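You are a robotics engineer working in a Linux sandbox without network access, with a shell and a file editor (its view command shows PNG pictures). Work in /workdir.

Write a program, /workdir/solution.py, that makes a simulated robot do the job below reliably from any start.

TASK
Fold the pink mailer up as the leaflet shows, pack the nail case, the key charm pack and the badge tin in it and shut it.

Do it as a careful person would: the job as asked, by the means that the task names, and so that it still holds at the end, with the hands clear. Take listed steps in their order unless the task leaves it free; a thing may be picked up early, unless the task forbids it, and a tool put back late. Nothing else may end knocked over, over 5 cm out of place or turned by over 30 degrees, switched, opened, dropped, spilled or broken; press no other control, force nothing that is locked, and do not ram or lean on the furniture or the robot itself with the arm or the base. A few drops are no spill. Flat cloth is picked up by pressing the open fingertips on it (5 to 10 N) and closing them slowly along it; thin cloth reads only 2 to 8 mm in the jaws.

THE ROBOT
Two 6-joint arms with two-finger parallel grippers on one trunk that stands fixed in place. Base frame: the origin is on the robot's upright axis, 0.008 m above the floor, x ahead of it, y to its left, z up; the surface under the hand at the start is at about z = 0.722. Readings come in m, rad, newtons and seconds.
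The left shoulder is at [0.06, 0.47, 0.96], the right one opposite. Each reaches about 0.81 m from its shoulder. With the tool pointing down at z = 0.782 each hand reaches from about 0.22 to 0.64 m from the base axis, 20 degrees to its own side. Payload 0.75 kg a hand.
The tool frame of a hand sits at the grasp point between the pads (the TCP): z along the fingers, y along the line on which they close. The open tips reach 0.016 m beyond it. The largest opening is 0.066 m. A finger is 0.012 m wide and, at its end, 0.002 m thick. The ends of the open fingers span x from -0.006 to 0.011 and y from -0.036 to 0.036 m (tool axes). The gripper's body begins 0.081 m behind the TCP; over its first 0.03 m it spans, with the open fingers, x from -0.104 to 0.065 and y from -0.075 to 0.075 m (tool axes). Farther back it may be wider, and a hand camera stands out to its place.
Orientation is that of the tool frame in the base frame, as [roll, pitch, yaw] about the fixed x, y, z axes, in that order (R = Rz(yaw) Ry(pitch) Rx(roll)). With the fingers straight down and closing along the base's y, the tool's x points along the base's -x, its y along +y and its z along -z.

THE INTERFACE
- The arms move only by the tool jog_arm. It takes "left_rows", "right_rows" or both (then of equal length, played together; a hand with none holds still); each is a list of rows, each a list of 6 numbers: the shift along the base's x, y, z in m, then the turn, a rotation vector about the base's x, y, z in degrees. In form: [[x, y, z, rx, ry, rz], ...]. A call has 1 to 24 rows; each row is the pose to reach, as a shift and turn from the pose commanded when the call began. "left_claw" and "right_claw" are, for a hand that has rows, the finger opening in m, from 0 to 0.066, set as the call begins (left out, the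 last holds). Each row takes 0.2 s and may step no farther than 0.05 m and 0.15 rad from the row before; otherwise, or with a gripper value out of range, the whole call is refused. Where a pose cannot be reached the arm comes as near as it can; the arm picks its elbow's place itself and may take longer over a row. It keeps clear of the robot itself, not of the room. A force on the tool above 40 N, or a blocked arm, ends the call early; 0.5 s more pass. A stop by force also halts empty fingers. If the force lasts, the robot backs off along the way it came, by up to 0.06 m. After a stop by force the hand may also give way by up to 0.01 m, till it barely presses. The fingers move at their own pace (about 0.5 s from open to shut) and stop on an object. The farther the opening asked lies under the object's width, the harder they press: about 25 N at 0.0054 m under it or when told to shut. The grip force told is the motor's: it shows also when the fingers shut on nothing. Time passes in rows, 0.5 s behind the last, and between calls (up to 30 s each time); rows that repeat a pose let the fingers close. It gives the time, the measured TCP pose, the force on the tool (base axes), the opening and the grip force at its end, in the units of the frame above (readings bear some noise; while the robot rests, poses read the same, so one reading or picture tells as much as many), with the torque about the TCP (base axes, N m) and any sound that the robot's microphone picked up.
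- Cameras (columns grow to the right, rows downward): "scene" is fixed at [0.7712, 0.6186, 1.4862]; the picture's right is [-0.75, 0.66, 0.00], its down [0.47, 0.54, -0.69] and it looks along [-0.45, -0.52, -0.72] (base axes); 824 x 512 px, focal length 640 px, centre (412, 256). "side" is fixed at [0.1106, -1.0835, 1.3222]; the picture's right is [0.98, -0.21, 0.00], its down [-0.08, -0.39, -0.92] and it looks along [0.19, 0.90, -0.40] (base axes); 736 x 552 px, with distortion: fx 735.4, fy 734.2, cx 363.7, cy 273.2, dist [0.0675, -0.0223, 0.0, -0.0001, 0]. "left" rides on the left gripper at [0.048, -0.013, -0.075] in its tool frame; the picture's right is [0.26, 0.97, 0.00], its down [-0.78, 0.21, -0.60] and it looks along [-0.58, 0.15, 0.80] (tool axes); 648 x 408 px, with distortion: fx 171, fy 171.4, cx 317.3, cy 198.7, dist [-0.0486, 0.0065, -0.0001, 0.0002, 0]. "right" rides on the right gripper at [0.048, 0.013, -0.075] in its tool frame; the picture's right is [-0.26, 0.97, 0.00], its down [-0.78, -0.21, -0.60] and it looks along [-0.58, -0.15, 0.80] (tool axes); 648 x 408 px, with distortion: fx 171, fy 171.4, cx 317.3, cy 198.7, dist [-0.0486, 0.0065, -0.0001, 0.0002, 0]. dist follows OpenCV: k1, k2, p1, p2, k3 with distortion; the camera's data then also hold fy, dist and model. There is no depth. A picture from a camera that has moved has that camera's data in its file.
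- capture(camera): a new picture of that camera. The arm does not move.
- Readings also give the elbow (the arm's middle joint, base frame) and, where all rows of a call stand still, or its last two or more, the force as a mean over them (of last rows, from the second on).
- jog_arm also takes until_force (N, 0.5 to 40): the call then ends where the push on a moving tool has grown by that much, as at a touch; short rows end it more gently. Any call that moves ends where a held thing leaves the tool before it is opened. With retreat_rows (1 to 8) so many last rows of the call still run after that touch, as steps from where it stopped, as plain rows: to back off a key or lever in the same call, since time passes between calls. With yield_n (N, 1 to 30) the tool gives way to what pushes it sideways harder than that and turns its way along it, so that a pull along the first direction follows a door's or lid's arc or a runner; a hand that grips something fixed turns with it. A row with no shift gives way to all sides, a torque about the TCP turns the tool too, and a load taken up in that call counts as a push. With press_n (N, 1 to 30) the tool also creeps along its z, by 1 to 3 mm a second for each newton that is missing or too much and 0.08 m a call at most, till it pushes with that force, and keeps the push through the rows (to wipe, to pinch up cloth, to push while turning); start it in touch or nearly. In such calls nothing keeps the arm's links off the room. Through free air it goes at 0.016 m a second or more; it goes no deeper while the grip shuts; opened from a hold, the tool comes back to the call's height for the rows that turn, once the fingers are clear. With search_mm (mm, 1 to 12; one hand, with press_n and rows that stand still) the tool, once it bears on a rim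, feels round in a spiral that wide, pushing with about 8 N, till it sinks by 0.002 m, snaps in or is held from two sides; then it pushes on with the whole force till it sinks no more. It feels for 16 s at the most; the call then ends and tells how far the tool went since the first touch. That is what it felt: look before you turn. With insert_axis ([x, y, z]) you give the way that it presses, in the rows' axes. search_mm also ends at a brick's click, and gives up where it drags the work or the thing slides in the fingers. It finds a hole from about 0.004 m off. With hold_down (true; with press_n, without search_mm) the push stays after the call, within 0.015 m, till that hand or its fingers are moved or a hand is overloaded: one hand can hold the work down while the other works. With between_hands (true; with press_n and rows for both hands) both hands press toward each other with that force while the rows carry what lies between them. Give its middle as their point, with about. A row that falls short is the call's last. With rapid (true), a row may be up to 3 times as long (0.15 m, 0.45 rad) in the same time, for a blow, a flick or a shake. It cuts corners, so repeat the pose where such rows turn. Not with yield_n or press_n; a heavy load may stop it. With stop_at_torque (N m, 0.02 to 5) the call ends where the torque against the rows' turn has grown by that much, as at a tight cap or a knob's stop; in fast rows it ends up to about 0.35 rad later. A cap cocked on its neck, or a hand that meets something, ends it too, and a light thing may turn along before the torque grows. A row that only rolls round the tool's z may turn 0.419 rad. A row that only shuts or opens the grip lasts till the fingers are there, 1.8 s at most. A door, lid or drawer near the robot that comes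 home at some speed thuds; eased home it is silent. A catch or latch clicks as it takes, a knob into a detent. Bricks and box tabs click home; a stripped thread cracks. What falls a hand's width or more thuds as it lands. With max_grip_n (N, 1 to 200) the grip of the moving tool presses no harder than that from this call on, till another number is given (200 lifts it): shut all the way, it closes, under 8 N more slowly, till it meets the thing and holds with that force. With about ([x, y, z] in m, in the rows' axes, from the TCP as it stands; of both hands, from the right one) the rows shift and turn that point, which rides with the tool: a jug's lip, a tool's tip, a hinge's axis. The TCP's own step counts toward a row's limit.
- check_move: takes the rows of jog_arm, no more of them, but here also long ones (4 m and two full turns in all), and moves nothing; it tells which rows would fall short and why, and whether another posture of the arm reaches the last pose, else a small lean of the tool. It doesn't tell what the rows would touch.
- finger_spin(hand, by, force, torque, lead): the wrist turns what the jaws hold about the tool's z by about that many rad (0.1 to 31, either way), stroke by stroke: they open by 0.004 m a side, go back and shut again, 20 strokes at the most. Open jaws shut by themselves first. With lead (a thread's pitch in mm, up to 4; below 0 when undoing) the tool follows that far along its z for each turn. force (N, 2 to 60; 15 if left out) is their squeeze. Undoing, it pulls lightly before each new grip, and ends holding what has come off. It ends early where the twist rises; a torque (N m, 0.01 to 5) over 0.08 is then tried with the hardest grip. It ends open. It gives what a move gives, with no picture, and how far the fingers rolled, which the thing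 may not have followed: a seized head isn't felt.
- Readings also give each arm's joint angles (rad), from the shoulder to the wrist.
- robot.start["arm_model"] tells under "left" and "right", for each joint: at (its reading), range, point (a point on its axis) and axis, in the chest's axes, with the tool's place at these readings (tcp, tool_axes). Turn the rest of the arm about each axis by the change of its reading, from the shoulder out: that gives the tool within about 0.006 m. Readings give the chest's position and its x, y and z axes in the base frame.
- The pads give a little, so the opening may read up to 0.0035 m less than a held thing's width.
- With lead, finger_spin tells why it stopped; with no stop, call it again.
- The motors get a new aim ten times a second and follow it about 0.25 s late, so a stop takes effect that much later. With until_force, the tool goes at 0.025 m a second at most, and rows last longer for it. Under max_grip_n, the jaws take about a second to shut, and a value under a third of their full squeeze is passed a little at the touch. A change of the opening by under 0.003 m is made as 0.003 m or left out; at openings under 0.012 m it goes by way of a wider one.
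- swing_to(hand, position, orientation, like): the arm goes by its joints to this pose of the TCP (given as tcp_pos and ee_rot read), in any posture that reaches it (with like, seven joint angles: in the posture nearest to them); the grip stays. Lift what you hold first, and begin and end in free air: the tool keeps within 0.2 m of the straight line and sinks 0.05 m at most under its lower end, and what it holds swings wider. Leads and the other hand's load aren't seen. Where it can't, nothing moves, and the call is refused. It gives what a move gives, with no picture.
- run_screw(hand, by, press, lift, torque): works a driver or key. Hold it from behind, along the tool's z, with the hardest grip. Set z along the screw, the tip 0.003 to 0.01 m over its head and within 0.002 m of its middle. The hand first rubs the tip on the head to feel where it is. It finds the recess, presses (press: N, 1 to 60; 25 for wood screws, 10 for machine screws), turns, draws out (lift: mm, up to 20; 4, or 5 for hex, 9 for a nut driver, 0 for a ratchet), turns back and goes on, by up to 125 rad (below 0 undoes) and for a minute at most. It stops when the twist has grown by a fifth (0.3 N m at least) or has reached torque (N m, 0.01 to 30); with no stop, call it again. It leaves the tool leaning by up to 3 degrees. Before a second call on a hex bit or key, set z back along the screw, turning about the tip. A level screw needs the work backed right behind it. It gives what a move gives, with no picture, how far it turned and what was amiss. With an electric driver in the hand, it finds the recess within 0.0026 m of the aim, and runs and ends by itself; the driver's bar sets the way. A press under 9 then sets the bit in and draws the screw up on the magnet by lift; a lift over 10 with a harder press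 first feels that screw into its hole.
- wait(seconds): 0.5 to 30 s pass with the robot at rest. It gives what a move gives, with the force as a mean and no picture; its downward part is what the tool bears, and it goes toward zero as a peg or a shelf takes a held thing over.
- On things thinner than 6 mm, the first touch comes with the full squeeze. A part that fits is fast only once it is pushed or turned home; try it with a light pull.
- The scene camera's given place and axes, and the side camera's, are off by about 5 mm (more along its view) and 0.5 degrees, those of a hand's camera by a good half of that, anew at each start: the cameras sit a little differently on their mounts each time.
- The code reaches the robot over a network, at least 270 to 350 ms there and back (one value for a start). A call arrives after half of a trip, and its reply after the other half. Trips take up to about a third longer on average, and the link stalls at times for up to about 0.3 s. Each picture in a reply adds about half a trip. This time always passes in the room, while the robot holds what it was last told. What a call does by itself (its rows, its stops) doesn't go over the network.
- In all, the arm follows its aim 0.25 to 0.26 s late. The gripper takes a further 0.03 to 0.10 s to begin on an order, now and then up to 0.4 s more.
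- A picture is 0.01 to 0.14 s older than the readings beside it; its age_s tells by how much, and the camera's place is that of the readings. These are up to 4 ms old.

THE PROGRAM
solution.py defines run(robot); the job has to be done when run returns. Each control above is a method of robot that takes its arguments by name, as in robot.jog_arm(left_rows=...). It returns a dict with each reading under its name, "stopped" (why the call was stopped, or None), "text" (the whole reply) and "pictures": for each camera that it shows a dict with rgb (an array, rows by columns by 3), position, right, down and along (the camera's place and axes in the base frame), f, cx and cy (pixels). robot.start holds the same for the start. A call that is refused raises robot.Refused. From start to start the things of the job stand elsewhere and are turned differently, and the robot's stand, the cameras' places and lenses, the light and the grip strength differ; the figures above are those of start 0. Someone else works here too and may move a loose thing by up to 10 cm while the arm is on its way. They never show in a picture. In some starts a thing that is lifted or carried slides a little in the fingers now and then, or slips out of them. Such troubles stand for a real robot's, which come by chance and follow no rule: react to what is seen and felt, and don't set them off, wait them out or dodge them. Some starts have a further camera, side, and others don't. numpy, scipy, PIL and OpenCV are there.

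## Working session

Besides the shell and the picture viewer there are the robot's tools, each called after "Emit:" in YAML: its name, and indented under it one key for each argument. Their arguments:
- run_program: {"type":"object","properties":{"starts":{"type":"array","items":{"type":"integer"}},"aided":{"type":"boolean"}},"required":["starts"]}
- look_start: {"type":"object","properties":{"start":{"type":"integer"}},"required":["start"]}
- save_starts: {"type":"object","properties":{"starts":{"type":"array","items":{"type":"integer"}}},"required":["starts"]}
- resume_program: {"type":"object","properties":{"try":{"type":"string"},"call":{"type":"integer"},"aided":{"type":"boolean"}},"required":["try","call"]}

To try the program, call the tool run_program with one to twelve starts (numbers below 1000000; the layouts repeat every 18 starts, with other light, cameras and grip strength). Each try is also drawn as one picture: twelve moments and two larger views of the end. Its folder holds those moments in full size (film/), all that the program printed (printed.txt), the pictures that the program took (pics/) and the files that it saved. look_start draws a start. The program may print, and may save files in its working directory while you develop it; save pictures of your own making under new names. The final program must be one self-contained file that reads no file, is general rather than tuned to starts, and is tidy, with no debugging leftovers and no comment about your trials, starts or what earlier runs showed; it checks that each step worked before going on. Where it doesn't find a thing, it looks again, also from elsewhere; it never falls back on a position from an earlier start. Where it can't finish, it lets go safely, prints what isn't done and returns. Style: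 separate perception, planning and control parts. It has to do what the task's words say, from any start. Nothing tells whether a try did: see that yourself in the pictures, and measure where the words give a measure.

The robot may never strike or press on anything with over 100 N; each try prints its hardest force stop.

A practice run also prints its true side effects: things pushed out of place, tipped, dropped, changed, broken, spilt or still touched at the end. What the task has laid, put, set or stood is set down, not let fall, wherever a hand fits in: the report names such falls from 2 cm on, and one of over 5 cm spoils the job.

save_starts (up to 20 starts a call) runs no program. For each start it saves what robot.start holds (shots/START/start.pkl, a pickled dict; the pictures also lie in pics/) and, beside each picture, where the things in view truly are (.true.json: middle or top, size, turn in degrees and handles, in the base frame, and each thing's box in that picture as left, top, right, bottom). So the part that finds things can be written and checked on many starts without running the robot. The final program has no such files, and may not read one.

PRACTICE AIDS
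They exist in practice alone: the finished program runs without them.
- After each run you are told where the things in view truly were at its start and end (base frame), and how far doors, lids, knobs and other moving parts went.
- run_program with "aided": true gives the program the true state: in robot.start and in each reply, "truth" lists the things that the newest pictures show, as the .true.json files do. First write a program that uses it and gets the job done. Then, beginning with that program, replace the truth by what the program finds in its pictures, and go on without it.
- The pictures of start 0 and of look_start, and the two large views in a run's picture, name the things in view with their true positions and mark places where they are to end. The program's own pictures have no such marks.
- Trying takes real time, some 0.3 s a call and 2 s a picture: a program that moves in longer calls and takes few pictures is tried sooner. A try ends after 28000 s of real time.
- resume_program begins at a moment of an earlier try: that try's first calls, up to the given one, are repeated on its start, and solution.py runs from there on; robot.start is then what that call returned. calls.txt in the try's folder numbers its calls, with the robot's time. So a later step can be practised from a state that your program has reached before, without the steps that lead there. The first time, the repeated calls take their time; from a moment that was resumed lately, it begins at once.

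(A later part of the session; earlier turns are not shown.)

```bash
cd /workdir && sed -n 520,770p src/60_job.py
```

```text
                    return self.nearest[name], thing
        raise Trouble(f"the {name} is nowhere in sight")

    def facing(self, hand, name, thing, slants):
        """The thing's frame, turned to the side from which the hand takes it best, and the hand's slant."""
        length, width, _ = THINGS[name]

        def merit(way):
            frame, (lean, tip) = way
            poses = [thing_grip(frame, height, (lean, tip)) for height in (7, 45, 100)]
            ease = min(0.3, *map(self.rig[hand].ease, poses))
            if self.folds["back"] > 45:
                ease = min(ease, *(clearance(self.frame, pose, width + 8) / 40 for pose in poses))
            return ease and ease + (ease > 0) * (3 - abs(tip) / 10 + 0.03 * (cos(frame.heading) + cos(3 * lean - 45)))

        turns = range(0, 360, 15 if length == width else 180)
        best = max(((thing.moved((0, 0, 0), turn), slant) for turn in turns for slant in slants), key=merit)
        return best if merit(best) > 0 else None

    def home_in(self, hand, name, thing, slants):
        """Comes down over a thing on the table, looking at it again on the way; gives its frame and the hand's slant."""
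        height = 100
        for _ in range(7):
            way = self.facing(hand, name, thing, slants)
            require(way, f"the {name} lies where the {hand} hand cannot take it")
            if not height:
                return way
            self.rig.travel({hand: thing_grip(way[0], height, way[1])}, {hand: OPEN}, dwell=1)
            seen = self.spot(self.look(hand), name)
            require(seen, f"the {name} is gone from its place")
            off = np.linalg.norm(thing.local(seen.origin))
            thing, height = seen, 100 if off > 30 else 45 if off > 6 or height > 45 else 0
        raise Trouble(f"the {name} does not lie still")

    def pick(self, hand, name, thing, slant, opening=12):
        """Takes a thing across its short side and lifts it a little."""
        rig, width = self.rig, THINGS[name][1]
        grip = thing_grip(thing, GRIP_HEIGHTS[name], slant)
        rig.move({hand: [backed_off(grip, up=23), grip]}, 0.05, claws={hand: width + opening}, dwell=1)
        rig.move({}, claws={hand: 0}, max_grip_n=14, dwell=5)
        self.feel(hand, name, (width - 5, width + 3))
        self.load = hand, name, grip
        rig.move({hand: backed_off(grip, up=10)}, 0.04, holding=True)
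        self.feel(hand, name, (width - 5, width + 3))

    def park(self, hand, name, thing, frames):
        """Sets a thing down on bare table beside the work."""
        rig, view = self.rig, self.overlook(hand)
        radius, height = thing_radius(name), GRIP_HEIGHTS[name]
        room = free_radius(view, self.station(hand, 0.42, 0.37, 0).origin, thing.origin, radius + 12)
        others = [self.spot(view, other) for other in THINGS if other != name]
        places = [place for place in (self.station(hand, x, y, 0) for x, y in PARKING)
                  if not in_the_way(name, place.origin - V * SIDE[hand] * 0.008, frames)
                  and all(np.linalg.norm(place.local(other.origin)) > 105 for other in others if other)]
        require(places, f"there is no room to put the {name} aside")
        thing, slant = self.home_in(hand, name, thing, ANY_SLANT)

        def merit(place):
            ease = min(rig[hand].ease(thing_grip(place, z, own)) for z in (7, 100) for own in {slant, PACKING_SLANT})
            return min(room(place.origin), radius + 35) + 200 * min(ease, 0.25) - place.distance(thing) / 20

        place = max((place.moved((0, 0, 0), thing.heading + turn) for place in places for turn in range(-90, 91, 45)),
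                    key=merit)
        self.pick(hand, name, thing, slant)
        rig.travel({hand: [thing_grip(frame, height + z, slant) for frame, z in ((thing, 28), (place, 28), (place, 12))]},
                   speed=0.15, holding=True)
        self.set_down(thing_grip(place, height, slant), 12)

    def clear_table(self):
        """Puts aside the things that lie where the blank is to be moved and folded."""
        goal = self.flat_station()
        halfway = Frame(goal.origin, self.frame.heading)
        frames = self.frame.way_to(halfway) + halfway.way_to(goal)
        for name in THINGS:
            hand, thing = self.seek(name)
            if in_the_way(name, thing.origin, frames):
                self.park(hand, name, thing, frames)
                require(not in_the_way(name, self.seek(name)[1].origin, frames), f"the {name} is still in the way")

    def over_tray(self, v, height):
        return thing_grip(self.frame.moved((-20, v, height)))

    def inspect(self, hand):
        """Looks into the tray and notes where the things lie in it, in its own frame."""
        self.rig.move({hand: self.over_tray(0, 105)}, claws={hand: OPEN}, dwell=1)
        self.packed = things_in_tray(self.trim(hand), self.frame)

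    def leave_tray(self, hand):
        self.rig.move({hand: self.over_tray(195 * SIDE[hand], 170)})

    def fetch(self, name):
        """Takes a thing from the table and brings it low to the tray's side; gives the hand and its way on."""
        hand, thing = self.seek(name)
        if not self.facing(hand, name, thing, ANY_SLANT) and np.linalg.norm(self.frame.local(thing.origin)) < 230:
            self.hold(OTHER[hand], self.station(OTHER[hand], 0.395, 0.08, 0))
            self.release()
            raise Trouble(f"the {name} lay too close to the mailer")
        if not self.facing(hand, name, thing, [PACKING_SLANT]):
            self.park(hand, name, thing, [self.frame])
            hand, thing = self.seek(name)
        self.pick(hand, name, *self.home_in(hand, name, thing, [PACKING_SLANT]))
        self.rig.travel({hand: [backed_off(self.load[2], up=28), self.over_tray(215 * SIDE[hand], 28)]}, speed=0.12,
                        holding=True)
        outline = Outline(self.look(hand), self.frame.origin)
        self.mark(f"beside {outline.agreement(self.frame, self.folds):.2f}")
        require(outline.agreement(self.frame, self.folds) > 0.7, "the mailer has moved")
        return hand, [self.over_tray(v, 76) for v in (160 * SIDE[hand], BERTHS[name] / 2)]

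    def take_up(self, hand, name):
        """Takes up a thing that lies amiss in the tray; gives the hand's way on, or None if it doesn't fit in there."""
        lying = self.packed[name]
        way = self.facing(hand, name, self.frame.moved(lying.origin / MM, lying.heading), TRAY_SLANTS)
        if not way:
            return None
        self.rig.move({hand: thing_grip(way[0], 90, way[1])}, claws={hand: THINGS[name][1] + 7})
        self.pick(hand, name, *way, opening=7)
        return [backed_off(self.load[2], up=30)]

    def pack(self, name):
        rig, hand = self.rig, self.nearest[name]
        self.release()
        self.survey(hand)
        rig.travel({hand: self.over_tray(195 * SIDE[hand], 170)})
        self.inspect(hand)
        if name in self.packed:
            path = self.take_up(hand, name)
        else:
            self.leave_tray(hand)
            hand, path = self.fetch(name)
        if path:
            grip = berth_grip(self.frame, name, self.packed)
            rig.move({hand: path + [backed_off(grip, 45), backed_off(grip, 14)]}, 0.12, holding=True)
            self.set_down(grip, 5)
            self.inspect(hand)
        self.leave_tray(hand)
        require(name in self.packed, f"the {name} is not in the mailer")
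        require(lies_clear(name, self.packed[name]), f"the {name} does not lie clear of the lid's flaps")


class Closing(Bench):
    """The steps on the lid."""

    def bend_tuck(self, hand):
        rig, side, rest = self.rig, self.side(hand), self.folds["tuck"]
        grip = tuck_grip(side, rest)
        rig.travel({hand: [side.shifted(grip, (-20, 130, 20)), side.shifted(grip, V * 45)]}, {hand: 40})
        rig.move({hand: grip}, 0.06)
        self.pinch(hand, "tuck")
        for angles in ((rest, 55), (55, 114), (114, 55)):
            rig.move({hand: [tuck_grip(side, a) for a in np.linspace(*angles, 7)[1:]]}, turn_speed=0.4)
        self.folds["tuck"] = rest_angle(112)
        rig.claw(hand, 30)
        rig.move({hand: side.shifted(rig[hand].aimed, V * 110)})

    def fold_wing(self, hand):
        """Pushes a wing in and pinches it against the lid, so that it stays square to it."""
        rig, side = self.rig, self.side(hand)
        path = [wing_push(side, a) for a in np.linspace(-25, 105, 11)]
        rig.travel({hand: [side.shifted(path[0], (-60, 80, 30)), backed_off(path[0], 45)]}, {hand: 46})
        rig.move({hand: path}, 0.08)
        for width in (32, 19, 9, 22):
            rig.move({hand: wing_pinch(side, width)}, 0.06, claws={hand: width})
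        wide = wing_pinch(side, 42)
        rig.move({hand: [wide, backed_off(wide, 100)]}, 0.08, claws={hand: 46})
        self.folds[hand + " wing"] = rest_angle(168)

    def fold_lid_flaps(self, hand):
        wing = hand + " wing"
        spans = {"tuck": (0, 90), wing: (0, 100)}
        self.steady_for(hand, spans)
        if self.folds["tuck"] < 38:
            self.bend_tuck(hand)
        self.fold_wing(hand)
        self.survey(hand, spans)
        require(self.folds["tuck"] >= 38 and self.folds[wing] > 76, "the lid's flaps do not stay bent")

    def shut_lid(self, hand):
        """Leads the tuck in behind the front wall with one fingertip while the other one brings the lid down."""
        rig, side = self.rig, self.side(hand)
        first = (self.folds["lid"], self.folds["tuck"], 0, 16)
        pose, width = tuck_guide(side, *first)
        rig.travel({hand: [side.shifted(pose, (-20, 120, 40)), backed_off(pose, up=35)]}, {hand: width})
        for state in (first, (8, 80, 0, 12), (18, 96, 0, 8), (30, 108, 0), (42, 118, -10), (53, 123, -20), (62, 123, -28),
                      (69, 116, -32)):
            pose, width = tuck_guide(side, *state)
            rig.move({hand: pose}, 0.05, 0.3, claws={hand: width})
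            self.mark(f"lid {state[0]:.0f} ")
        for state in ((74, -15, 53), (78, -8, 60), (90, 0, OPEN)):
            rig.move({hand: lid_push(side, *state)}, 0.03, 0.3, claws={hand: state[2]})
        rig.press({hand: 10})
        rig.press({hand: 0})
        rig.move({hand: backed_off(rig[hand].aimed, up=25)}, 0.02)
        self.folds.update(lid=90, tuck=90)
        self.leave(hand, up=30)

    def shut(self):
        hand, spans = "left", {"lid": (0, 92), "tuck": (30, 100)}
        if self.folds["lid"] < 15:
            self.hold(hand, self.station(hand, 0.385, 0.06, 0))
            self.release()
        self.shut_lid(hand)
        self.survey(hand, spans)
        require(self.folds["lid"] > 80, "the lid does not stay shut")


# ----------------------------------------------------------------------------
# The job
# ----------------------------------------------------------------------------

class Job(Opening, Folding, Packing, Closing):

    def steps(self):
        """The whole job, in the leaflet's order: (what it does, method, arguments)."""
        return [("find the mailer", self.calibrate, 5),
                ("make room for it", self.clear_table),
                ("lay it square", self.square_blank),
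                ("measure the arms against it", self.calibrate),
                ("see that it still lies square", self.square_blank),
                ("raise the back wall", self.raise_back_wall),
                ("raise the front wall", self.raise_front_wall),
                *((f"lift the {hand} side's edge", self.start_side, hand) for hand in HANDS),
                *((f"fold the {hand} ears in", self.fold_ears, hand) for hand in HANDS),
                *((f"roll the {hand} side over and lock it", self.roll_side, hand) for hand in HANDS[::-1]),
                *((f"pack the {name}", self.pack, name) for name in THINGS),
                *((f"bend the lid's {hand} flaps", self.fold_lid_flaps, hand) for hand in HANDS),
                ("shut the lid", self.shut)]

    def attempt(self, what, step, *arguments):
        """Tries a step, letting go and beginning it anew after each trouble; gives whether it worked."""
        for _ in range(4):
            try:
                step(*arguments)
                return True
            except Trouble as trouble:
                print(f"Could not {what}: {trouble}.")
                if self.frame:
                    self.let_go()
        return False


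def run(robot):
    job = Job(Rig(robot))
    steps = job.steps()
    for number, step in enumerate(steps):
        if not job.attempt(*step):
            print("Not done: " + "; ".join(what for what, *_ in steps[number:]) + ".")
            return
    print("The mailer is folded, packed and shut.")
```

```bash
cd /workdir && cat src/50_plan.py src/20_model.py
```

```text
# ----------------------------------------------------------------------------
# Planning: fingertip poses for each fold. They are laid out for the left hand
# and the mailer's left half; a Side mirrors them for the right.
# ----------------------------------------------------------------------------

ENDS = {"front": -1, "back": 1}
BERTHS = {"nail case": -56, "key charm pack": 54, "badge tin": -2}
# How far a hand that takes a thing leans along it and tips across it.
PACKING_SLANT = (15, 0)
TRAY_SLANTS = [(15, tip) for tip in (0, -7, 7, -13, 13)]
ANY_SLANT = TRAY_SLANTS + [(lean, 0) for lean in (0, -15, 28, -28)]
GRIP_HEIGHTS = {"nail case": 7, "key charm pack": 7, "badge tin": 10}
# Place of the fingertips, lean to the side and ahead, and turn of the jaws.
CALIBRATION_VIEWS = (((-10, 170, 250), 0, 0, 0), ((60, 60, 150), 5, -5, -50), ((130, 110, 100), 35, -10, 0),
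                     ((60, 160, 120), 0, 20, 70), ((40, 60, 100), 45, 0, 40), ((60, 40, 100), 5, 0, 0),
                     ((100, 170, 110), 50, 4, -90), ((50, 30, 110), 0, -18, -180), ((40, 195, 235), 8, 0, -90))
LOOKOUTS = ((0.32, 0.33), (0.22, 0.38), (0.42, 0.26), (0.42, 0.42), (0.24, 0.22))
PARKING = [(x, y) for x in np.arange(0.32, 0.53, 0.02) for y in np.arange(0.31, 0.44, 0.02)]


def leaning(out=0, ahead=0):
    """The way from the fingertips to the wrist of a hand that leans to its own side and toward the lid."""
    return rx(-out) @ ry(ahead) @ UP


def on_panel(name, folds, u, v, out=0):
    """Where a point of the flat blank comes to lie; out is its distance from the mid-plane, toward the outside."""
    r, t = panel_frames(folds)[name]
    return r @ [u, v, -out] + t


class Side:
    """The mailer's frame as one hand sees it, with v growing toward that hand."""

    def __init__(self, frame, hand):
        self.frame = frame
        self.flip = np.diag([1.0, SIDE[hand], 1.0])

    def pose(self, place, back, jaw, finger=0):
        """The jaws close along jaw; the point that lies finger mm along it from their middle comes to place."""
        z = -unit(np.asarray(back, float))
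        y = unit(jaw - z * (z @ jaw))
        return self.frame.pose(self.flip @ (place - y * finger), self.flip @ np.c_[np.cross(y, z), y, z] @ self.flip)

    def shifted(self, pose, by):
        return pose[0] + self.frame.axes @ self.flip @ by * MM, pose[1]

    def place(self, pose, finger=0):
        return self.flip @ self.frame.local(pose[0] + pose[1][:, 1] * self.flip[1, 1] * finger * MM)


def backed_off(pose, back=0, up=0):
    return pose[0] + (UP * up - pose[1][:, 2] * back) * MM, pose[1]


def flat_press(side, u, v, lean=30):
    return side.pose((u, v, CARD - 0.5 + 5 * sin(lean)), leaning(lean), U)


def lever(side, crease, outward, jaw, width, angle, dip=1.9, lean=0):
    """One fingertip on a crease and the other one dip mm lower, at the flap's cut edge; the hand turns with the flap."""
    turn = angle - np.degrees(dip / width)
    back = UP * cos(turn) - outward * sin(turn)
    along = outward * cos(turn) + UP * sin(turn)
    aside = abs(np.cross(outward, UP))
    place = np.r_[crease, CARD - 0.5] + outward + back * 5 * abs(sin(lean))
    sign = jaw @ outward
    return side.pose(place, back * cos(lean) + aside * sin(lean), along * sign, -sign * width / 2)


def under_edge(edge, outward, slope, depth, half):
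    """Where a fingertip stands that reaches so deep under a flap's edge, along the given slope."""
    return edge + outward * (half * sin(slope) - depth * cos(slope)) - UP * (half * cos(slope) + depth * sin(slope))


def back_ear_grip(side, wall, ear=None, radius=22, finger=0):
    """A pinch on the back ear; the ear is turned so that the hand stays above the table at every angle of the wall."""
    name = "left back ear"
    folds = {"back": wall, name: np.interp(wall, (20, 80, 95, 162), (44, 0, 0, -40))}
    r = panel_frames(folds)[name][0]
    place = on_panel(name, folds if ear is None else {name: ear}, 98, EAR_V + radius)
    return side.pose(place, r @ [cos(66), sin(66), 0], -r[:, 2], finger)


def front_wall_push(side, wall):
    """The outer fingertip of the half-open claw on the front wall's outside."""
    edge = on_panel("front", {"front": wall}, -LID_U, -76)
    place = under_edge(edge, -U, max(wall, 65), 15, 1.5)
    return side.pose(place, leaning(16, -np.interp(wall, (30, 60, 165), (20, 26, 40))), U, -28)


def front_wall_grip(side, wall):
    """The jaws astride the front wall's upper edge."""
    r = ry(wall)
    return side.pose(on_panel("front", {"front": wall}, -BASE_U - 36, 58), r @ [-cos(20), sin(20), 0], -r[:, 2])


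def side_folds(outer, top, inner):
    return {"left outer": outer, "left top": top, "left inner": inner}


def ear_push(side, wall_name, wall, ear):
    """The leading fingertip on the outside of an ear of a standing wall.

    It begins low, where it doesn't tip the wall over; at the back the hand then ducks under the wing.
    """
    name, end = f"left {wall_name} ear", ENDS[wall_name]
    late = np.interp(ear, (50, 100), (0, 1))
    place = on_panel(name, {wall_name: wall, name: ear}, (BASE_U + 13 + 18 * late) * end, EAR_V + 46 - 9 * late, 4)
    turn = rz(np.interp(ear, (0, 80), (-18 * (end > 0), 0)))
    return side.pose(place, turn @ leaning(48 + (15 if end > 0 else -18) * late, 4), turn @ U, -23 * end)


def ear_pinch(side, wall_name, wall, width):
    """One fingertip on a wall's outside and the other one on its ear, which is folded toward it."""
    end = ENDS[wall_name]
    place = on_panel(wall_name, {wall_name: wall}, 90 * end, EAR_V - 23, CARD / 2)
    return side.pose(place, leaning(63 if end > 0 else 30, 4), U, width / 2 * end)


def side_wall_grip(side, outer, slope):
    """A pinch on the inner wall's cut edge; slope is that wall's angle from the table."""
    top = (slope - outer - 20) / 3
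    place = on_panel("left inner", side_folds(outer, top, 2 * top + 20), -4, INNER_V + 46)
    return side.pose(place, leaning(min(90 - slope, 48), np.interp(slope, (50, 80), (6, -4))), V)


def side_wall_press(side, angles, depth):
    """The outer fingertip of the open claw on the inner wall; the hand leans to the front, clear of the lid."""
    place = on_panel("left inner", side_folds(*angles), -4, INNER_V + depth, 2) + UP * 2
    return side.pose(place, leaning(10, -29), V, 30)


def side_wall_roll(side, angles):
    """The inner fingertip on the inner wall; the other one comes down behind the outer wall: (pose, opening)."""
    roll = angles[1] + angles[2]
    place = on_panel("left inner", side_folds(*angles), -23, INNER_V + np.interp(roll, (60, 100), (46, 51)), 2)
    lean = np.interp(roll, (100, 155), (16, -5))
    width = min(OPEN, (BASE_V + 2 - place[1]) / cos(lean)) if roll > 100 and angles[0] >= 90 else OPEN
    return side.pose(place, leaning(lean, -5), -V, width / 2), width


def side_wall_squeeze(side, lean):
    """The shut jaws astride a side wall that is rolled over, low down."""
    return side.pose(np.array([-23, BASE_V - 3.5 - 25 * sin(lean + 5), 16]), leaning(lean, -5), -V)


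def ridge_grip(side):
    """The jaws astride a side wall that is rolled over."""
    return side.pose(np.array([-16, BASE_V - 3.5, 40]), leaning(0, -25), -V)


def lid_folds(lid=0, tuck=0, wing=0):
    return {"back": 90, "lid": lid, "tuck": tuck, "left wing": wing}


def tuck_grip(side, tuck):
    """A pinch on the tuck's end, from the side."""
    folds = lid_folds(tuck=tuck)
    r = panel_frames(folds)["tuck"][0]
    return side.pose(on_panel("tuck", folds, TUCK_U + 24, 60), r @ [cos(65), sin(65), 0], r[:, 2])


def wing_push(side, wing):
    """The leading fingertip on the outside of a wing of the upright lid."""
    place = on_panel("left wing", lid_folds(wing=wing), LID_U + 62, LID_V + np.interp(wing, (50, 100), (42, 37)), 4)
    turn = rz(np.interp(wing, (0, 80), (-18, 0)))
    return side.pose(place, turn @ leaning(76, 4), turn @ U, -23)


def wing_pinch(side, width):
    """One fingertip behind the upright lid and the other one on its wing, which is folded toward it."""
    return side.pose(on_panel("lid", lid_folds(), LID_U + 60, LID_V - 23, CARD / 2), leaning(76, 4), U, width / 2)


def tuck_guide(side, lid, tuck, pitch, slack=0):
    """The front fingertip on the tuck and the rear one on the lid, or so far behind it: (pose, opening)."""
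    folds = lid_folds(lid, tuck)
    place, jaw = on_panel("tuck", folds, TUCK_U + 43, 30, 2.5), ry(pitch) @ U
    normal = -panel_frames(folds)["lid"][0][:, 2]
    width = (on_panel("lid", folds, LID_U, 0, 2.5) - place) @ normal / (jaw @ normal) + slack
    return side.pose(place - UP * 4, ry(pitch) @ leaning(14), jaw, -width / 2), width


def lid_push(side, lid, pitch, width):
    """The rear fingertip on the lid's middle; the other one comes clear of the tuck."""
    place = on_panel("lid", lid_folds(lid), LID_U + 68, 30, 2.5)
    return side.pose(place - UP * 4, ry(pitch) @ leaning(14), ry(pitch) @ U, width / 2)


def tipped(pose, pivot, turn):
    r = exp_rot(np.radians(turn))
    return pivot + r @ (pose[0] - pivot), r @ pose[1]


def thing_grip(thing, height=7, slant=PACKING_SLANT):
    """The jaws across the short side of a thing with this frame."""
    lean, tip = slant
    return thing.pose((6 * sin(lean), 0, height), rx(tip) @ ry(-lean) @ rz(180) @ DOWN)


def berth_grip(frame, name, packed):
    """The grip on a thing at its place in the tray.

    Beside a side wall it is tipped, so that the fingers clear that wall. The tin goes midway between the
    other two, and the fingertips stay just above them.
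    """
    v, outward = BERTHS[name], np.round(BERTHS[name] / 55)
    neighbours = sorted((corners(other, packed[other])[:, 1] for other in packed if other != name), key=np.mean)
    if not outward and len(neighbours) == 2:
        v = np.clip((neighbours[0].max() + neighbours[1].min()) / 2, -20, 20)
    berth = frame.moved((3, v, CARD))
    grip = thing_grip(berth, GRIP_HEIGHTS[name] + (0 if outward else 4))
    return tipped(grip, berth.world(-V * outward * THINGS[name][1] / 2), berth.axes @ U * outward * 18)


def corners(name, lying):
    return lying.origin[:2] / MM + thing_outline(name, lying.heading)


def lies_clear(name, lying):
    """Whether a thing lies on the tray's base and leaves room for the wings and the tuck."""
    u, v = corners(name, lying).T
    return lying.origin[2] < (CARD + 12) * MM and u.min() > 4 - BASE_U and abs(v).max() < LID_V


def thing_radius(name):
    return np.linalg.norm(thing_outline(name, 0)[0])


def in_the_way(name, place, frames):
    """Whether a thing lies where the hands fold the mailer, or where the blank passes through these frames."""
    passing = min(np.linalg.norm(RIM_POINTS - frame.local(place), axis=1).min() for frame in frames)
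    return min(abs(place[1]) / MM - 250, passing) < thing_radius(name) + 25


def clearance(frame, pose, opening):
    """How far a hand stays from the tray and its upright lid, in mm."""
    fingers = [(x * reach, s * (opening / 2 + thick), z) for x in (-1, 1) for s in (-1, 1)
               for reach, thick, z in ((7, 2, 16), (16, 13, -10), (25, 26, -40), (25, 34, -60))]
    points = np.vstack([(part[:, None] + part).reshape(-1, 3) / 2 for part in (np.array(fingers) * MM, HAND_CORNERS)])
    u, v, z = frame.local(pose[0] + (points - TIP) @ pose[1].T).T
    to_walls = np.maximum(abs(np.maximum(abs(u) - BASE_U, abs(v) - BASE_V + 4)) - 4, z - WALL - 2)
    to_lid = np.maximum.reduce([abs(u - BASE_U) - 2, abs(v) - 141, WALL - z, z - 240])
    return np.minimum(to_walls, to_lid).min()


def carried(pose, start, frames):
    """The poses of a hand that takes the mailer from its start frame through the others."""
    return [frame.pose(start.local(pose[0]), start.axes.T @ pose[1]) for frame in frames]




# ----------------------------------------------------------------------------
# The mailer: a tree of flat panels. Its frame has u toward the lid, v to the
# left and z up from the table; lengths are in mm and angles in degrees.
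# ----------------------------------------------------------------------------

CARD = 3.0
BASE_U, BASE_V = 59.0, 98.4
WALL = 63.0
EAR_V = 95.0
INNER_V = BASE_V + WALL + 7
LID_V = 86.8
LID_U = BASE_U + WALL
TUCK_U = 236.4
THINGS = {"nail case": (82, 44, 17), "key charm pack": (70, 48, 18), "badge tin": (54, 54, 18)}


def mirrored(half):
    """An outline that is symmetric in v, from its left half."""
    return list(half) + [(u, -v) for u, v in reversed(half)]


def mailer_panels():
    """name -> (parent, a point of the crease, its axis, outline in the flat blank)."""
    panels = {
        "base": (None, (0, 0), (0, 0), mirrored([(BASE_U, BASE_V), (-BASE_U, BASE_V)])),
        "front": ("base", (-BASE_U, 0), (0, 1),
                  mirrored([(-BASE_U, EAR_V), (-LID_U, EAR_V), (-LID_U, 10.5), (-114.6, 7.4), (-111.7, 2)])),
        "back": ("base", (BASE_U, 0), (0, -1), mirrored([(LID_U, EAR_V), (BASE_U, EAR_V)])),
        "lid": ("back", (LID_U, 0), (0, -1), mirrored([(TUCK_U, LID_V), (LID_U, LID_V)])),
        "tuck": ("lid", (TUCK_U, 0), (0, -1),
                 mirrored([(293, 64), (291.6, 71), (287.5, 77.5), (281, 82), (274, 83.8), (TUCK_U, 83.8)])),
    }
    ear = [(62, EAR_V), (119.5, EAR_V), (117, 124), (103, 149.5), (66, 149.5), (62.5, 146)]
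    wing = [(124, LID_V), (228.5, LID_V), (210, 141), (171.5, 141), (152, 128), (134, 111), (129.5, 104), (125.5, 95)]
    for hand, s in SIDE.items():
        def own(points, flip=1, s=s):
            return [(u * flip, v * s) for u, v in points][::s * flip]
        outer, top = BASE_V + WALL, INNER_V
        panels.update({
            hand + " front ear": ("front", (0, s * EAR_V), (s, 0), own(ear, -1)),
            hand + " back ear": ("back", (0, s * EAR_V), (s, 0), own(ear)),
            hand + " wing": ("lid", (0, s * LID_V), (s, 0), own(wing)),
            hand + " outer": ("base", (0, s * BASE_V), (s, 0),
                              own([(-60.4, BASE_V), (60.4, BASE_V), (60.4, outer), (-60.4, outer)])),
            hand + " top": (hand + " outer", (0, s * outer), (s, 0),
                            own([(-56.5, outer), (56.5, outer), (56.5, top), (-56.5, top)])),
            hand + " inner": (hand + " top", (0, s * top), (s, 0),
                              own([(-56.5, top), (56.5, top), (53.5, 229), (-53.5, 229)])),
        })
    return panels


PANELS = mailer_panels()


def panel_frames(folds):
    """name -> (R, t): takes a point of the flat blank (z from its mid-plane) to the mailer's frame."""
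    frames = {"base": (np.eye(3), np.array([0, 0, CARD / 2]))}
    for name, (parent, point, axis, _) in PANELS.items():
        if parent:
            r, t = frames[parent]
            turn = rx(folds.get(name, 0) * axis[0]) if axis[0] else ry(folds.get(name, 0) * axis[1])
            crease = np.array([*point, 0.0])
            frames[name] = (r @ turn, t + r @ (crease - turn @ crease))
    return frames


def stacked_frames(folds):
    return [np.array(part) for part in zip(*panel_frames(folds).values())]


def rest_angle(bent):
    """Where a crease springs back to after it was bent so far."""
    return max(0.0, 0.55 * (bent - 8))


def rim_samples():
    """Points on the panels' rims in the flat blank: their places, outward normals and panel numbers."""
    found = []
    for number, (_, _, _, outline) in enumerate(PANELS.values()):
        for a, b in zip(np.array(outline), np.roll(outline, -1, 0)):
            length = np.linalg.norm(b - a)
            along = (b - a) / length
            for p in a + along * np.arange(2.5, length - 2, 4)[:, None]:
                on_tab = abs(p[1]) > 228 and 17 < abs(p[0]) < 45
                if not on_tab:
                    found.append([*p, 0, along[1], -along[0], 0, number])
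    found = np.array(found)
    return found[:, :3], found[:, 3:6], found[:, 6].astype(int)


def panel_map():
    """The flat blank as a picture of panel numbers, a cell to a mm, with the base's middle at MAP_MIDDLE."""
    cells = np.full((2 * MAP_MIDDLE + 1,) * 2, 255, np.uint8)
    for number, (_, _, _, outline) in enumerate(PANELS.values()):
        cv2.fillPoly(cells, [np.int32(np.round(outline) + MAP_MIDDLE)], number)
    return cells


def hangs_on(name, crease):
    return name is not None and (name == crease or hangs_on(PANELS[name][0], crease))


MAP_MIDDLE = 300
PANEL_MAP = panel_map()
CREASES = list(PANELS)[1:]
HANGS_ON = np.array([[hangs_on(name, crease) for crease in CREASES] for name in PANELS])
CREASE_POINTS = np.array([[*PANELS[name][1], 0] for name in CREASES], float)
CREASE_AXES = np.array([[*PANELS[name][2], 0] for name in CREASES], float)
RIM_POINTS, RIM_NORMALS, RIM_PANELS = rim_samples()


def meets_card(frames, eye, rays):
    """Which of the rays from the eye meet the mailer; all in its frame."""
    r, t = frames
    start = np.einsum("pij,pi->pj", r, eye - t).astype(np.float32)[..., None]
    ways = r.transpose(0, 2, 1).astype(np.float32) @ rays.T.astype(np.float32)
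    reach = -start[:, 2:] / np.where(ways[:, 2:] == 0, np.float32(1e-9), ways[:, 2:])
    cells = np.clip(start[:, :2] + ways[:, :2] * reach + (MAP_MIDDLE + 0.5), 0, 2 * MAP_MIDDLE).astype(int)
    return ((PANEL_MAP[cells[:, 1], cells[:, 0]] == np.arange(len(r))[:, None]) & (reach[:, 0] > 0)).any(0)
```

```bash
cd /workdir && cat src/10_kin.py src/30_control.py
```

```text
import collections
import contextlib
import copy
import itertools
import re

import cv2
import numpy as np
from scipy.optimize import least_squares
from scipy.spatial.transform import Rotation

# ----------------------------------------------------------------------------
# Geometry and arm kinematics
# ----------------------------------------------------------------------------

MM = 1e-3
HANDS = ("left", "right")
SIDE = {"left": 1, "right": -1}
U, V, UP = np.eye(3)
DOWN = np.diag([-1.0, 1.0, -1.0])
TIP = np.array([0.0033, 0, 0.016])
UPPER_ARM = (0.05955, 0.3)
FOREARM = 0.3
WRIST_TO_TCP = 0.1997
JOINT_LOW = np.array([-3.05, -1.81, 0.035, -3.05, -1.83, -3.05])
JOINT_HIGH = np.array([3.05, 1.221, 3.10, 3.05, 2.19, 3.05])
HAND_CORNERS = np.array([(x, y * s, z) for s in (1, -1) for x, y, z in (
    (25, 75, -81), (25, 75, -105), (-25, 75, -81), (-25, 75, -105), (65, 25, -72), (65, 25, -105),
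    (-104, 22, -98), (-114, 22, -120))]) * MM
PLATFORM_X, PLATFORM_Z = 0.179, 0.861


def sin(degrees):
    return np.sin(np.radians(degrees))


def cos(degrees):
    return np.cos(np.radians(degrees))


def rot(axis, angle):
    """Rotation matrix about the x (0), y (1) or z (2) axis; the angle is in rad."""
    c, s = np.cos(angle), np.sin(angle)
    if axis == 0:
        return np.array([[1, 0, 0], [0, c, -s], [0, s, c]])
    if axis == 1:
        return np.array([[c, 0, s], [0, 1, 0], [-s, 0, c]])
    return np.array([[c, -s, 0], [s, c, 0], [0, 0, 1]])


def rx(degrees):
    return rot(0, np.radians(degrees))


def ry(degrees):
    return rot(1, np.radians(degrees))


def rz(degrees):
    return rot(2, np.radians(degrees))


def exp_rot(vector):
    return cv2.Rodrigues(np.asarray(vector, float))[0]


def log_rot(matrix):
    return Rotation.from_matrix(matrix).as_rotvec()


def shoulder(hand):
    return np.array([0.06, 0.47 * SIDE[hand], 0.96])


def chain(hand, q):
    """Places of shoulder, elbow, wrist and TCP, the six joint axes and the tool's axes."""
    r1 = rot(2, q[0])
    r2 = r1 @ rot(1, q[1])
    r3 = r2 @ rot(1, q[2])
    r4 = r3 @ rot(2, q[3])
    r5 = r4 @ rot(1, q[4])
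    base = shoulder(hand)
    elbow = base + r2 @ [UPPER_ARM[0], 0, UPPER_ARM[1]]
    wrist = elbow + r3[:, 2] * FOREARM
    tcp = wrist + r5[:, 2] * WRIST_TO_TCP
    axes = np.array([r1[:, 2], r1[:, 1], r1[:, 1], r3[:, 2], r4[:, 1], r5[:, 2]])
    return np.array([base, elbow, wrist, tcp]), axes, r5 @ rot(2, q[5])


def forward(hand, q):
    points, _, tool = chain(hand, q)
    return points[3], tool


def meets_platform(hand, q):
    tcp, tool = forward(hand, q)
    corners = tcp + HAND_CORNERS @ tool.T
    return bool(np.any((corners[:, 0] < PLATFORM_X) & (corners[:, 2] < PLATFORM_Z)))


def jacobian(hand, q):
    points, axes, _ = chain(hand, q)
    return np.vstack([np.cross(axes, points[3] - points[[0, 0, 1, 2, 2, 2]]).T, axes.T])


def inverse(hand, tcp, tool, bent=1):
    """Joint angles for a TCP pose, elbow up and wrist bent forward (1) or back (-1); None beyond reach."""
    wrist = tcp - tool[:, 2] * WRIST_TO_TCP - shoulder(hand)
    upper, bend = np.hypot(*UPPER_ARM), np.arctan2(*UPPER_ARM)
    span = np.linalg.norm(wrist)
    if not 0.05 < span < upper + FOREARM - 1e-4:
        return None
    q1 = np.arctan2(wrist[1], wrist[0])
    lift = np.arccos((upper ** 2 + span ** 2 - FOREARM ** 2) / (2 * upper * span))
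    q2 = np.arctan2(np.hypot(wrist[0], wrist[1]), wrist[2]) - lift - bend
    q3 = np.pi + bend - np.arccos((upper ** 2 + FOREARM ** 2 - span ** 2) / (2 * upper * FOREARM))
    m = (rot(2, q1) @ rot(1, q2 + q3)).T @ tool
    return np.array([q1, q2, q3, np.arctan2(bent * m[1, 2], bent * m[0, 2]), bent * np.arccos(np.clip(m[2, 2], -1, 1)),
                     np.arctan2(bent * m[2, 1], -bent * m[2, 0])])


# ----------------------------------------------------------------------------
# Control: true fingertip paths -> jog rows, with the joints' sag and friction fed forward
# ----------------------------------------------------------------------------

ROW_TIME = 0.2
SAG = np.array([0, 3.1, 1.85, 14, 8, 50]) * 1e-3
FRICTION = np.array([3.0, 7.6, 7.7, 2.7, 3.6, 3.8]) * 1e-3
FRICTION_BY_LOAD = np.array([0, 1.4, 0, 0, 0, 0]) * 1e-3
STIFFNESS = np.array([150, 265, 260, 100, 150, 50])
OPEN = 66


class Trouble(Exception):
    """A step that cannot be done as planned."""


def gravity_load(hand, q):
    points, axes, tool = chain(hand, q)
    pivots = points[[0, 0, 1, 2, 2, 2]]
    lumps = ((points[1], 1.0, 2), (points[2], 0.5, 3), (points[2] + tool @ [-0.01, 0, 0.09], 0.8, 6))
    load = np.zeros(6)
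    for place, mass, carriers in lumps:
        lever = place - pivots[:carriers]
        load[:carriers] += 9.8 * mass * (lever[:, 0] * axes[:carriers, 1] - lever[:, 1] * axes[:carriers, 0])
    return load


class Arm:
    """One arm's calibration and state. A pose is (place of the fingertips' middle, tool axes)."""

    def __init__(self, hand, reply):
        self.hand = hand
        self.offset = np.zeros(6)
        self.mount = np.zeros(6)
        self.read(reply)
        self.take_over()

    def read(self, reply):
        self.tcp = np.array(reply[self.hand + "_tcp_pos"])
        self.tool = Rotation.from_euler("xyz", reply[self.hand + "_ee_rot"]).as_matrix()
        self.angles = reply[self.hand + "_joint angles"]
        self.bent = 1 if self.angles[5] >= 0 else -1
        self.q = inverse(self.hand, self.tcp, self.tool, self.bent)
        self.force = np.array(reply.get(self.hand + "_mean force", reply[self.hand + "_ft_force"]))
        self.width = reply[self.hand + "_grip_width"] / MM
        self.squeeze = reply[self.hand + "_finger_force"]

    def halt(self):
        """After a stop the robot commands what holds the measured pose; that is known only roughly."""
        self.command = forward(self.hand, self.q - SAG * gravity_load(self.hand, self.q))
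        self.adrift = True

    def take_over(self, keep_aim=False):
        """Goes on from the measured pose; an aim that is kept is taken up again with the next move."""
        self.halt()
        self.slack = keep_aim
        if not keep_aim:
            self.aim = self.q
            self.lean = np.zeros(6)
            self.push = np.zeros(3)

    def true_pose(self, q):
        tcp, tool = forward(self.hand, q + self.offset)
        return tcp + tool @ TIP, tool

    @property
    def pose(self):
        return self.true_pose(self.q)

    @property
    def aimed(self):
        return self.true_pose(self.aim)

    def joints(self, pose):
        """The joint readings that give a true pose; None where the arm cannot get there."""
        q = inverse(self.hand, pose[0] - pose[1] @ TIP, pose[1], self.bent)
        if q is None:
            return None
        q = q - self.offset
        inside = np.all(q > JOINT_LOW + 0.02) and np.all(q < JOINT_HIGH - 0.02)
        inside = inside and q[2] > 0.36 and abs(q[4]) > 0.12 and not meets_platform(self.hand, q)
        return q if inside or abs(q - self.aim).max() < 0.02 else None

    def ease(self, pose):
        """How far a pose is from the arm's limits, in rad; negative where the arm cannot get there."""
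        q = self.joints(pose)
        return -1 if q is None else min(*(q - JOINT_LOW), *(JOINT_HIGH - q), q[2] - 0.36, abs(q[4]) - 0.12)

    def push_torque(self, q):
        lever = forward(self.hand, q)[1] @ TIP
        return jacobian(self.hand, q).T @ np.r_[self.push, np.cross(lever, self.push)]

    def command_for(self, q, lean):
        load = gravity_load(self.hand, q)
        lead = lean * (FRICTION + FRICTION_BY_LOAD * abs(load)) - SAG * load
        if self.push.any():
            lead = lead + self.push_torque(q) / STIFFNESS
        return forward(self.hand, q + lead)


def blend(a, b, t):
    return a[0] + (b[0] - a[0]) * t, exp_rot(log_rot(b[1] @ a[1].T) * t) @ a[1]


def gap(a, b):
    return np.linalg.norm(b[0] - a[0]), np.linalg.norm(log_rot(b[1] @ a[1].T))


class Rig:
    """Both arms and the cameras."""

    def __init__(self, robot):
        self.robot = robot
        self.reply = robot.start
        self.arms = {hand: Arm(hand, robot.start) for hand in HANDS}

    def __getitem__(self, hand):
        return self.arms[hand]

    def note(self, reply):
        self.reply = reply
        for arm in self.arms.values():
            arm.read(reply)

    def call(self, control, **arguments):
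        try:
            self.note(control(**arguments))
        except self.robot.Refused as refusal:
            raise Trouble(f"a move was refused: {refusal}") from refusal

    def anchor(self, hand, **posture):
        """Makes the commanded pose known, by a swing to where the hand stands in free air."""
        arm = self[hand]
        command = arm.command_for(arm.q, np.zeros(6))
        angles = Rotation.from_matrix(command[1]).as_euler("xyz")
        self.call(self.robot.swing_to, hand=hand, position=command[0].tolist(), orientation=angles.tolist(), **posture)
        arm.take_over()
        arm.command, arm.adrift = command, False

    def bend_wrist(self, hand, bent):
        """Changes to the posture with the wrist bent forward (1) or back (-1), out on the hand's own side."""
        arm = self[hand]
        if arm.bent != bent:
            s = SIDE[hand]
            self.travel({hand: arm.true_pose(np.radians([-15 * s, -15, 125, -90 * s, 25, 90 * s]))})
            like = np.array(arm.angles)
            like[[4, 6]] -= np.pi * np.sign(like[[4, 6]])
            like[5] *= -1
            self.anchor(hand, like=like.tolist())

    def sample(self, paths, speed, turn_speed):
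        """Rows (aimed joints, friction lean, command) for each hand; waypoints are passed together."""
        rows = {h: [(self[h].aim, self[h].lean, self[h].command)] for h in paths}
        now = {h: self[h].aimed for h in paths}

        def add(states):
            new = {h: (q, lean, self[h].command_for(q, lean)) for h, (q, lean) in states.items()}
            parts = max(max(np.divide(gap(rows[h][-1][2], new[h][2]), (0.048, 0.14))) for h in new)
            for h, (q, lean, command) in new.items():
                last = rows[h][-1][2]
                rows[h] += [(q, lean, blend(last, command, t)) for t in np.linspace(0, 1, int(parts) + 2)[1:]]

        for k in range(max(map(len, paths.values()))):
            goal = {h: path[min(k, len(path) - 1)] for h, path in paths.items()}
            seconds = max(max(np.divide(gap(now[h], goal[h]), (speed, turn_speed))) for h in paths)
            count = int(seconds / ROW_TIME + 0.8) or 1
            for i in range(1, count + 1):
                states, sharp = {}, False
                for h in paths:
                    q = self[h].joints(blend(now[h], goal[h], i / count))
                    if q is None or abs(q - rows[h][-1][0]).max() > 2:
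                        raise Trouble(f"the {h} hand cannot reach {np.round(goal[h][0], 3)}")
                    step = q - rows[h][-1][0]
                    lean = np.clip(rows[h][-1][1] + step / 0.001, -1, 1)
                    sharp |= bool(np.any((abs(lean - rows[h][-1][1]) * abs(step))[1:3] > 0.008))
                    states[h] = (q, lean)
                if sharp and i == 1:
                    add({h: (rows[h][-1][0], states[h][1]) for h in paths})
                add(states)
            now = goal
        return {h: r[1:] for h, r in rows.items()}

    def move(self, paths, speed=0.15, turn_speed=0.65, claws=None, dwell=0, holding=False, **options):
        """Takes each hand's fingertips through its poses; the claws (mm) are set as the move begins."""
        paths = {h: [p] if isinstance(p, tuple) else list(p) for h, p in paths.items()}
        claws, moving = claws or {}, list(paths)
        for h, arm in self.arms.items():
            if h in claws or arm.slack:
                paths.setdefault(h, [arm.aimed])
        rows = {h: r + r[-1:] * dwell for h, r in self.sample(paths, speed, turn_speed).items()}
        openings = {h + "_claw": round(float(np.clip(width, 0, OPEN)) * MM, 4) for h, width in claws.items()}
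        again = True
        while any(rows.values()):
            why = self.play({h: r[:24] for h, r in rows.items()}, {**options, **(openings if again else {})})
            again = "left the tool" in why and not holding
            if again:
                rows = self.rest_of(rows, why)
            elif why:
                for hand, arm in self.arms.items():
                    arm.take_over(keep_aim=hand not in moving)
                raise Trouble(why)
            else:
                rows = {h: r[24:] for h, r in rows.items()}

    def play(self, rows, options):
        """One jog; gives why it ended early, if it did."""
        for h, own in rows.items():
            tcp, tool = self[h].command
            options[h + "_rows"] = [np.r_[p - tcp, np.degrees(log_rot(r @ tool.T))].tolist() for _, _, (p, r) in own]
        self.call(self.robot.jog_arm, **options)
        for h, own in rows.items():
            self[h].aim, self[h].lean, self[h].command = own[-1]
            self[h].slack = False
        return self.reply["stopped"] or ("a hand fell short" if "out of reach" in self.reply["text"] else "")

    def rest_of(self, rows, why):
        """The rows that go on from a stop, for both hands, since it set both commands to the measured poses."""
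        told = re.search(r"row (\d+)", why)
        rows = {h: r[min(int(told[1]) if told else 24, len(r)) - 1:] for h, r in rows.items()}
        count = max(map(len, rows.values()))
        for h, arm in self.arms.items():
            own = rows.get(h, [(arm.aim, arm.lean, arm.command)] * count)
            arm.halt()
            rows[h] = [(*own[0][:2], blend(arm.command, own[0][2], share)) for share in (0.34, 0.67)] + own
        return rows

    def travel(self, paths, claws=None, speed=0.22, **options):
        """Goes through free air from pose to pose by the joints, so that the wrists turn the way they can."""
        dense = {}
        for hand, path in paths.items():
            arm = self[hand]
            stops = [arm.aim] + [arm.joints(p) for p in ([path] if isinstance(path, tuple) else path)]
            if any(q is None for q in stops):
                raise Trouble(f"the {hand} hand cannot reach its work")
            dense[hand] = [arm.true_pose(q) for a, b in zip(stops, stops[1:])
                           for q in np.linspace(a, b, int(abs(b - a).max() / 0.36) + 2)[1:]]
        self.move(dense, speed, claws=claws, **options)

    def claw(self, hand, width, **options):
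        self.move({}, claws={hand: width}, dwell=1, **options)

    def wait(self, seconds):
        self.call(self.robot.wait, seconds=seconds)

    def press(self, forces, **options):
        """Leans the hands down on what they touch with so many newtons, till they are told 0."""
        for hand, force in forces.items():
            arm = self[hand]
            arm.push = np.array([0, 0, -force])
            arm.lean = np.tanh(arm.push_torque(arm.aim) / 0.4)
        self.move({hand: self[hand].aimed for hand in forces}, dwell=2, **options)

    def look(self, name):
        """A new picture; a hand's camera is placed by that arm's calibration."""
        view = View(self.robot.capture(camera=name)["pictures"][name], name)
        if name in HANDS:
            view.ride(self[name])
        return view
```

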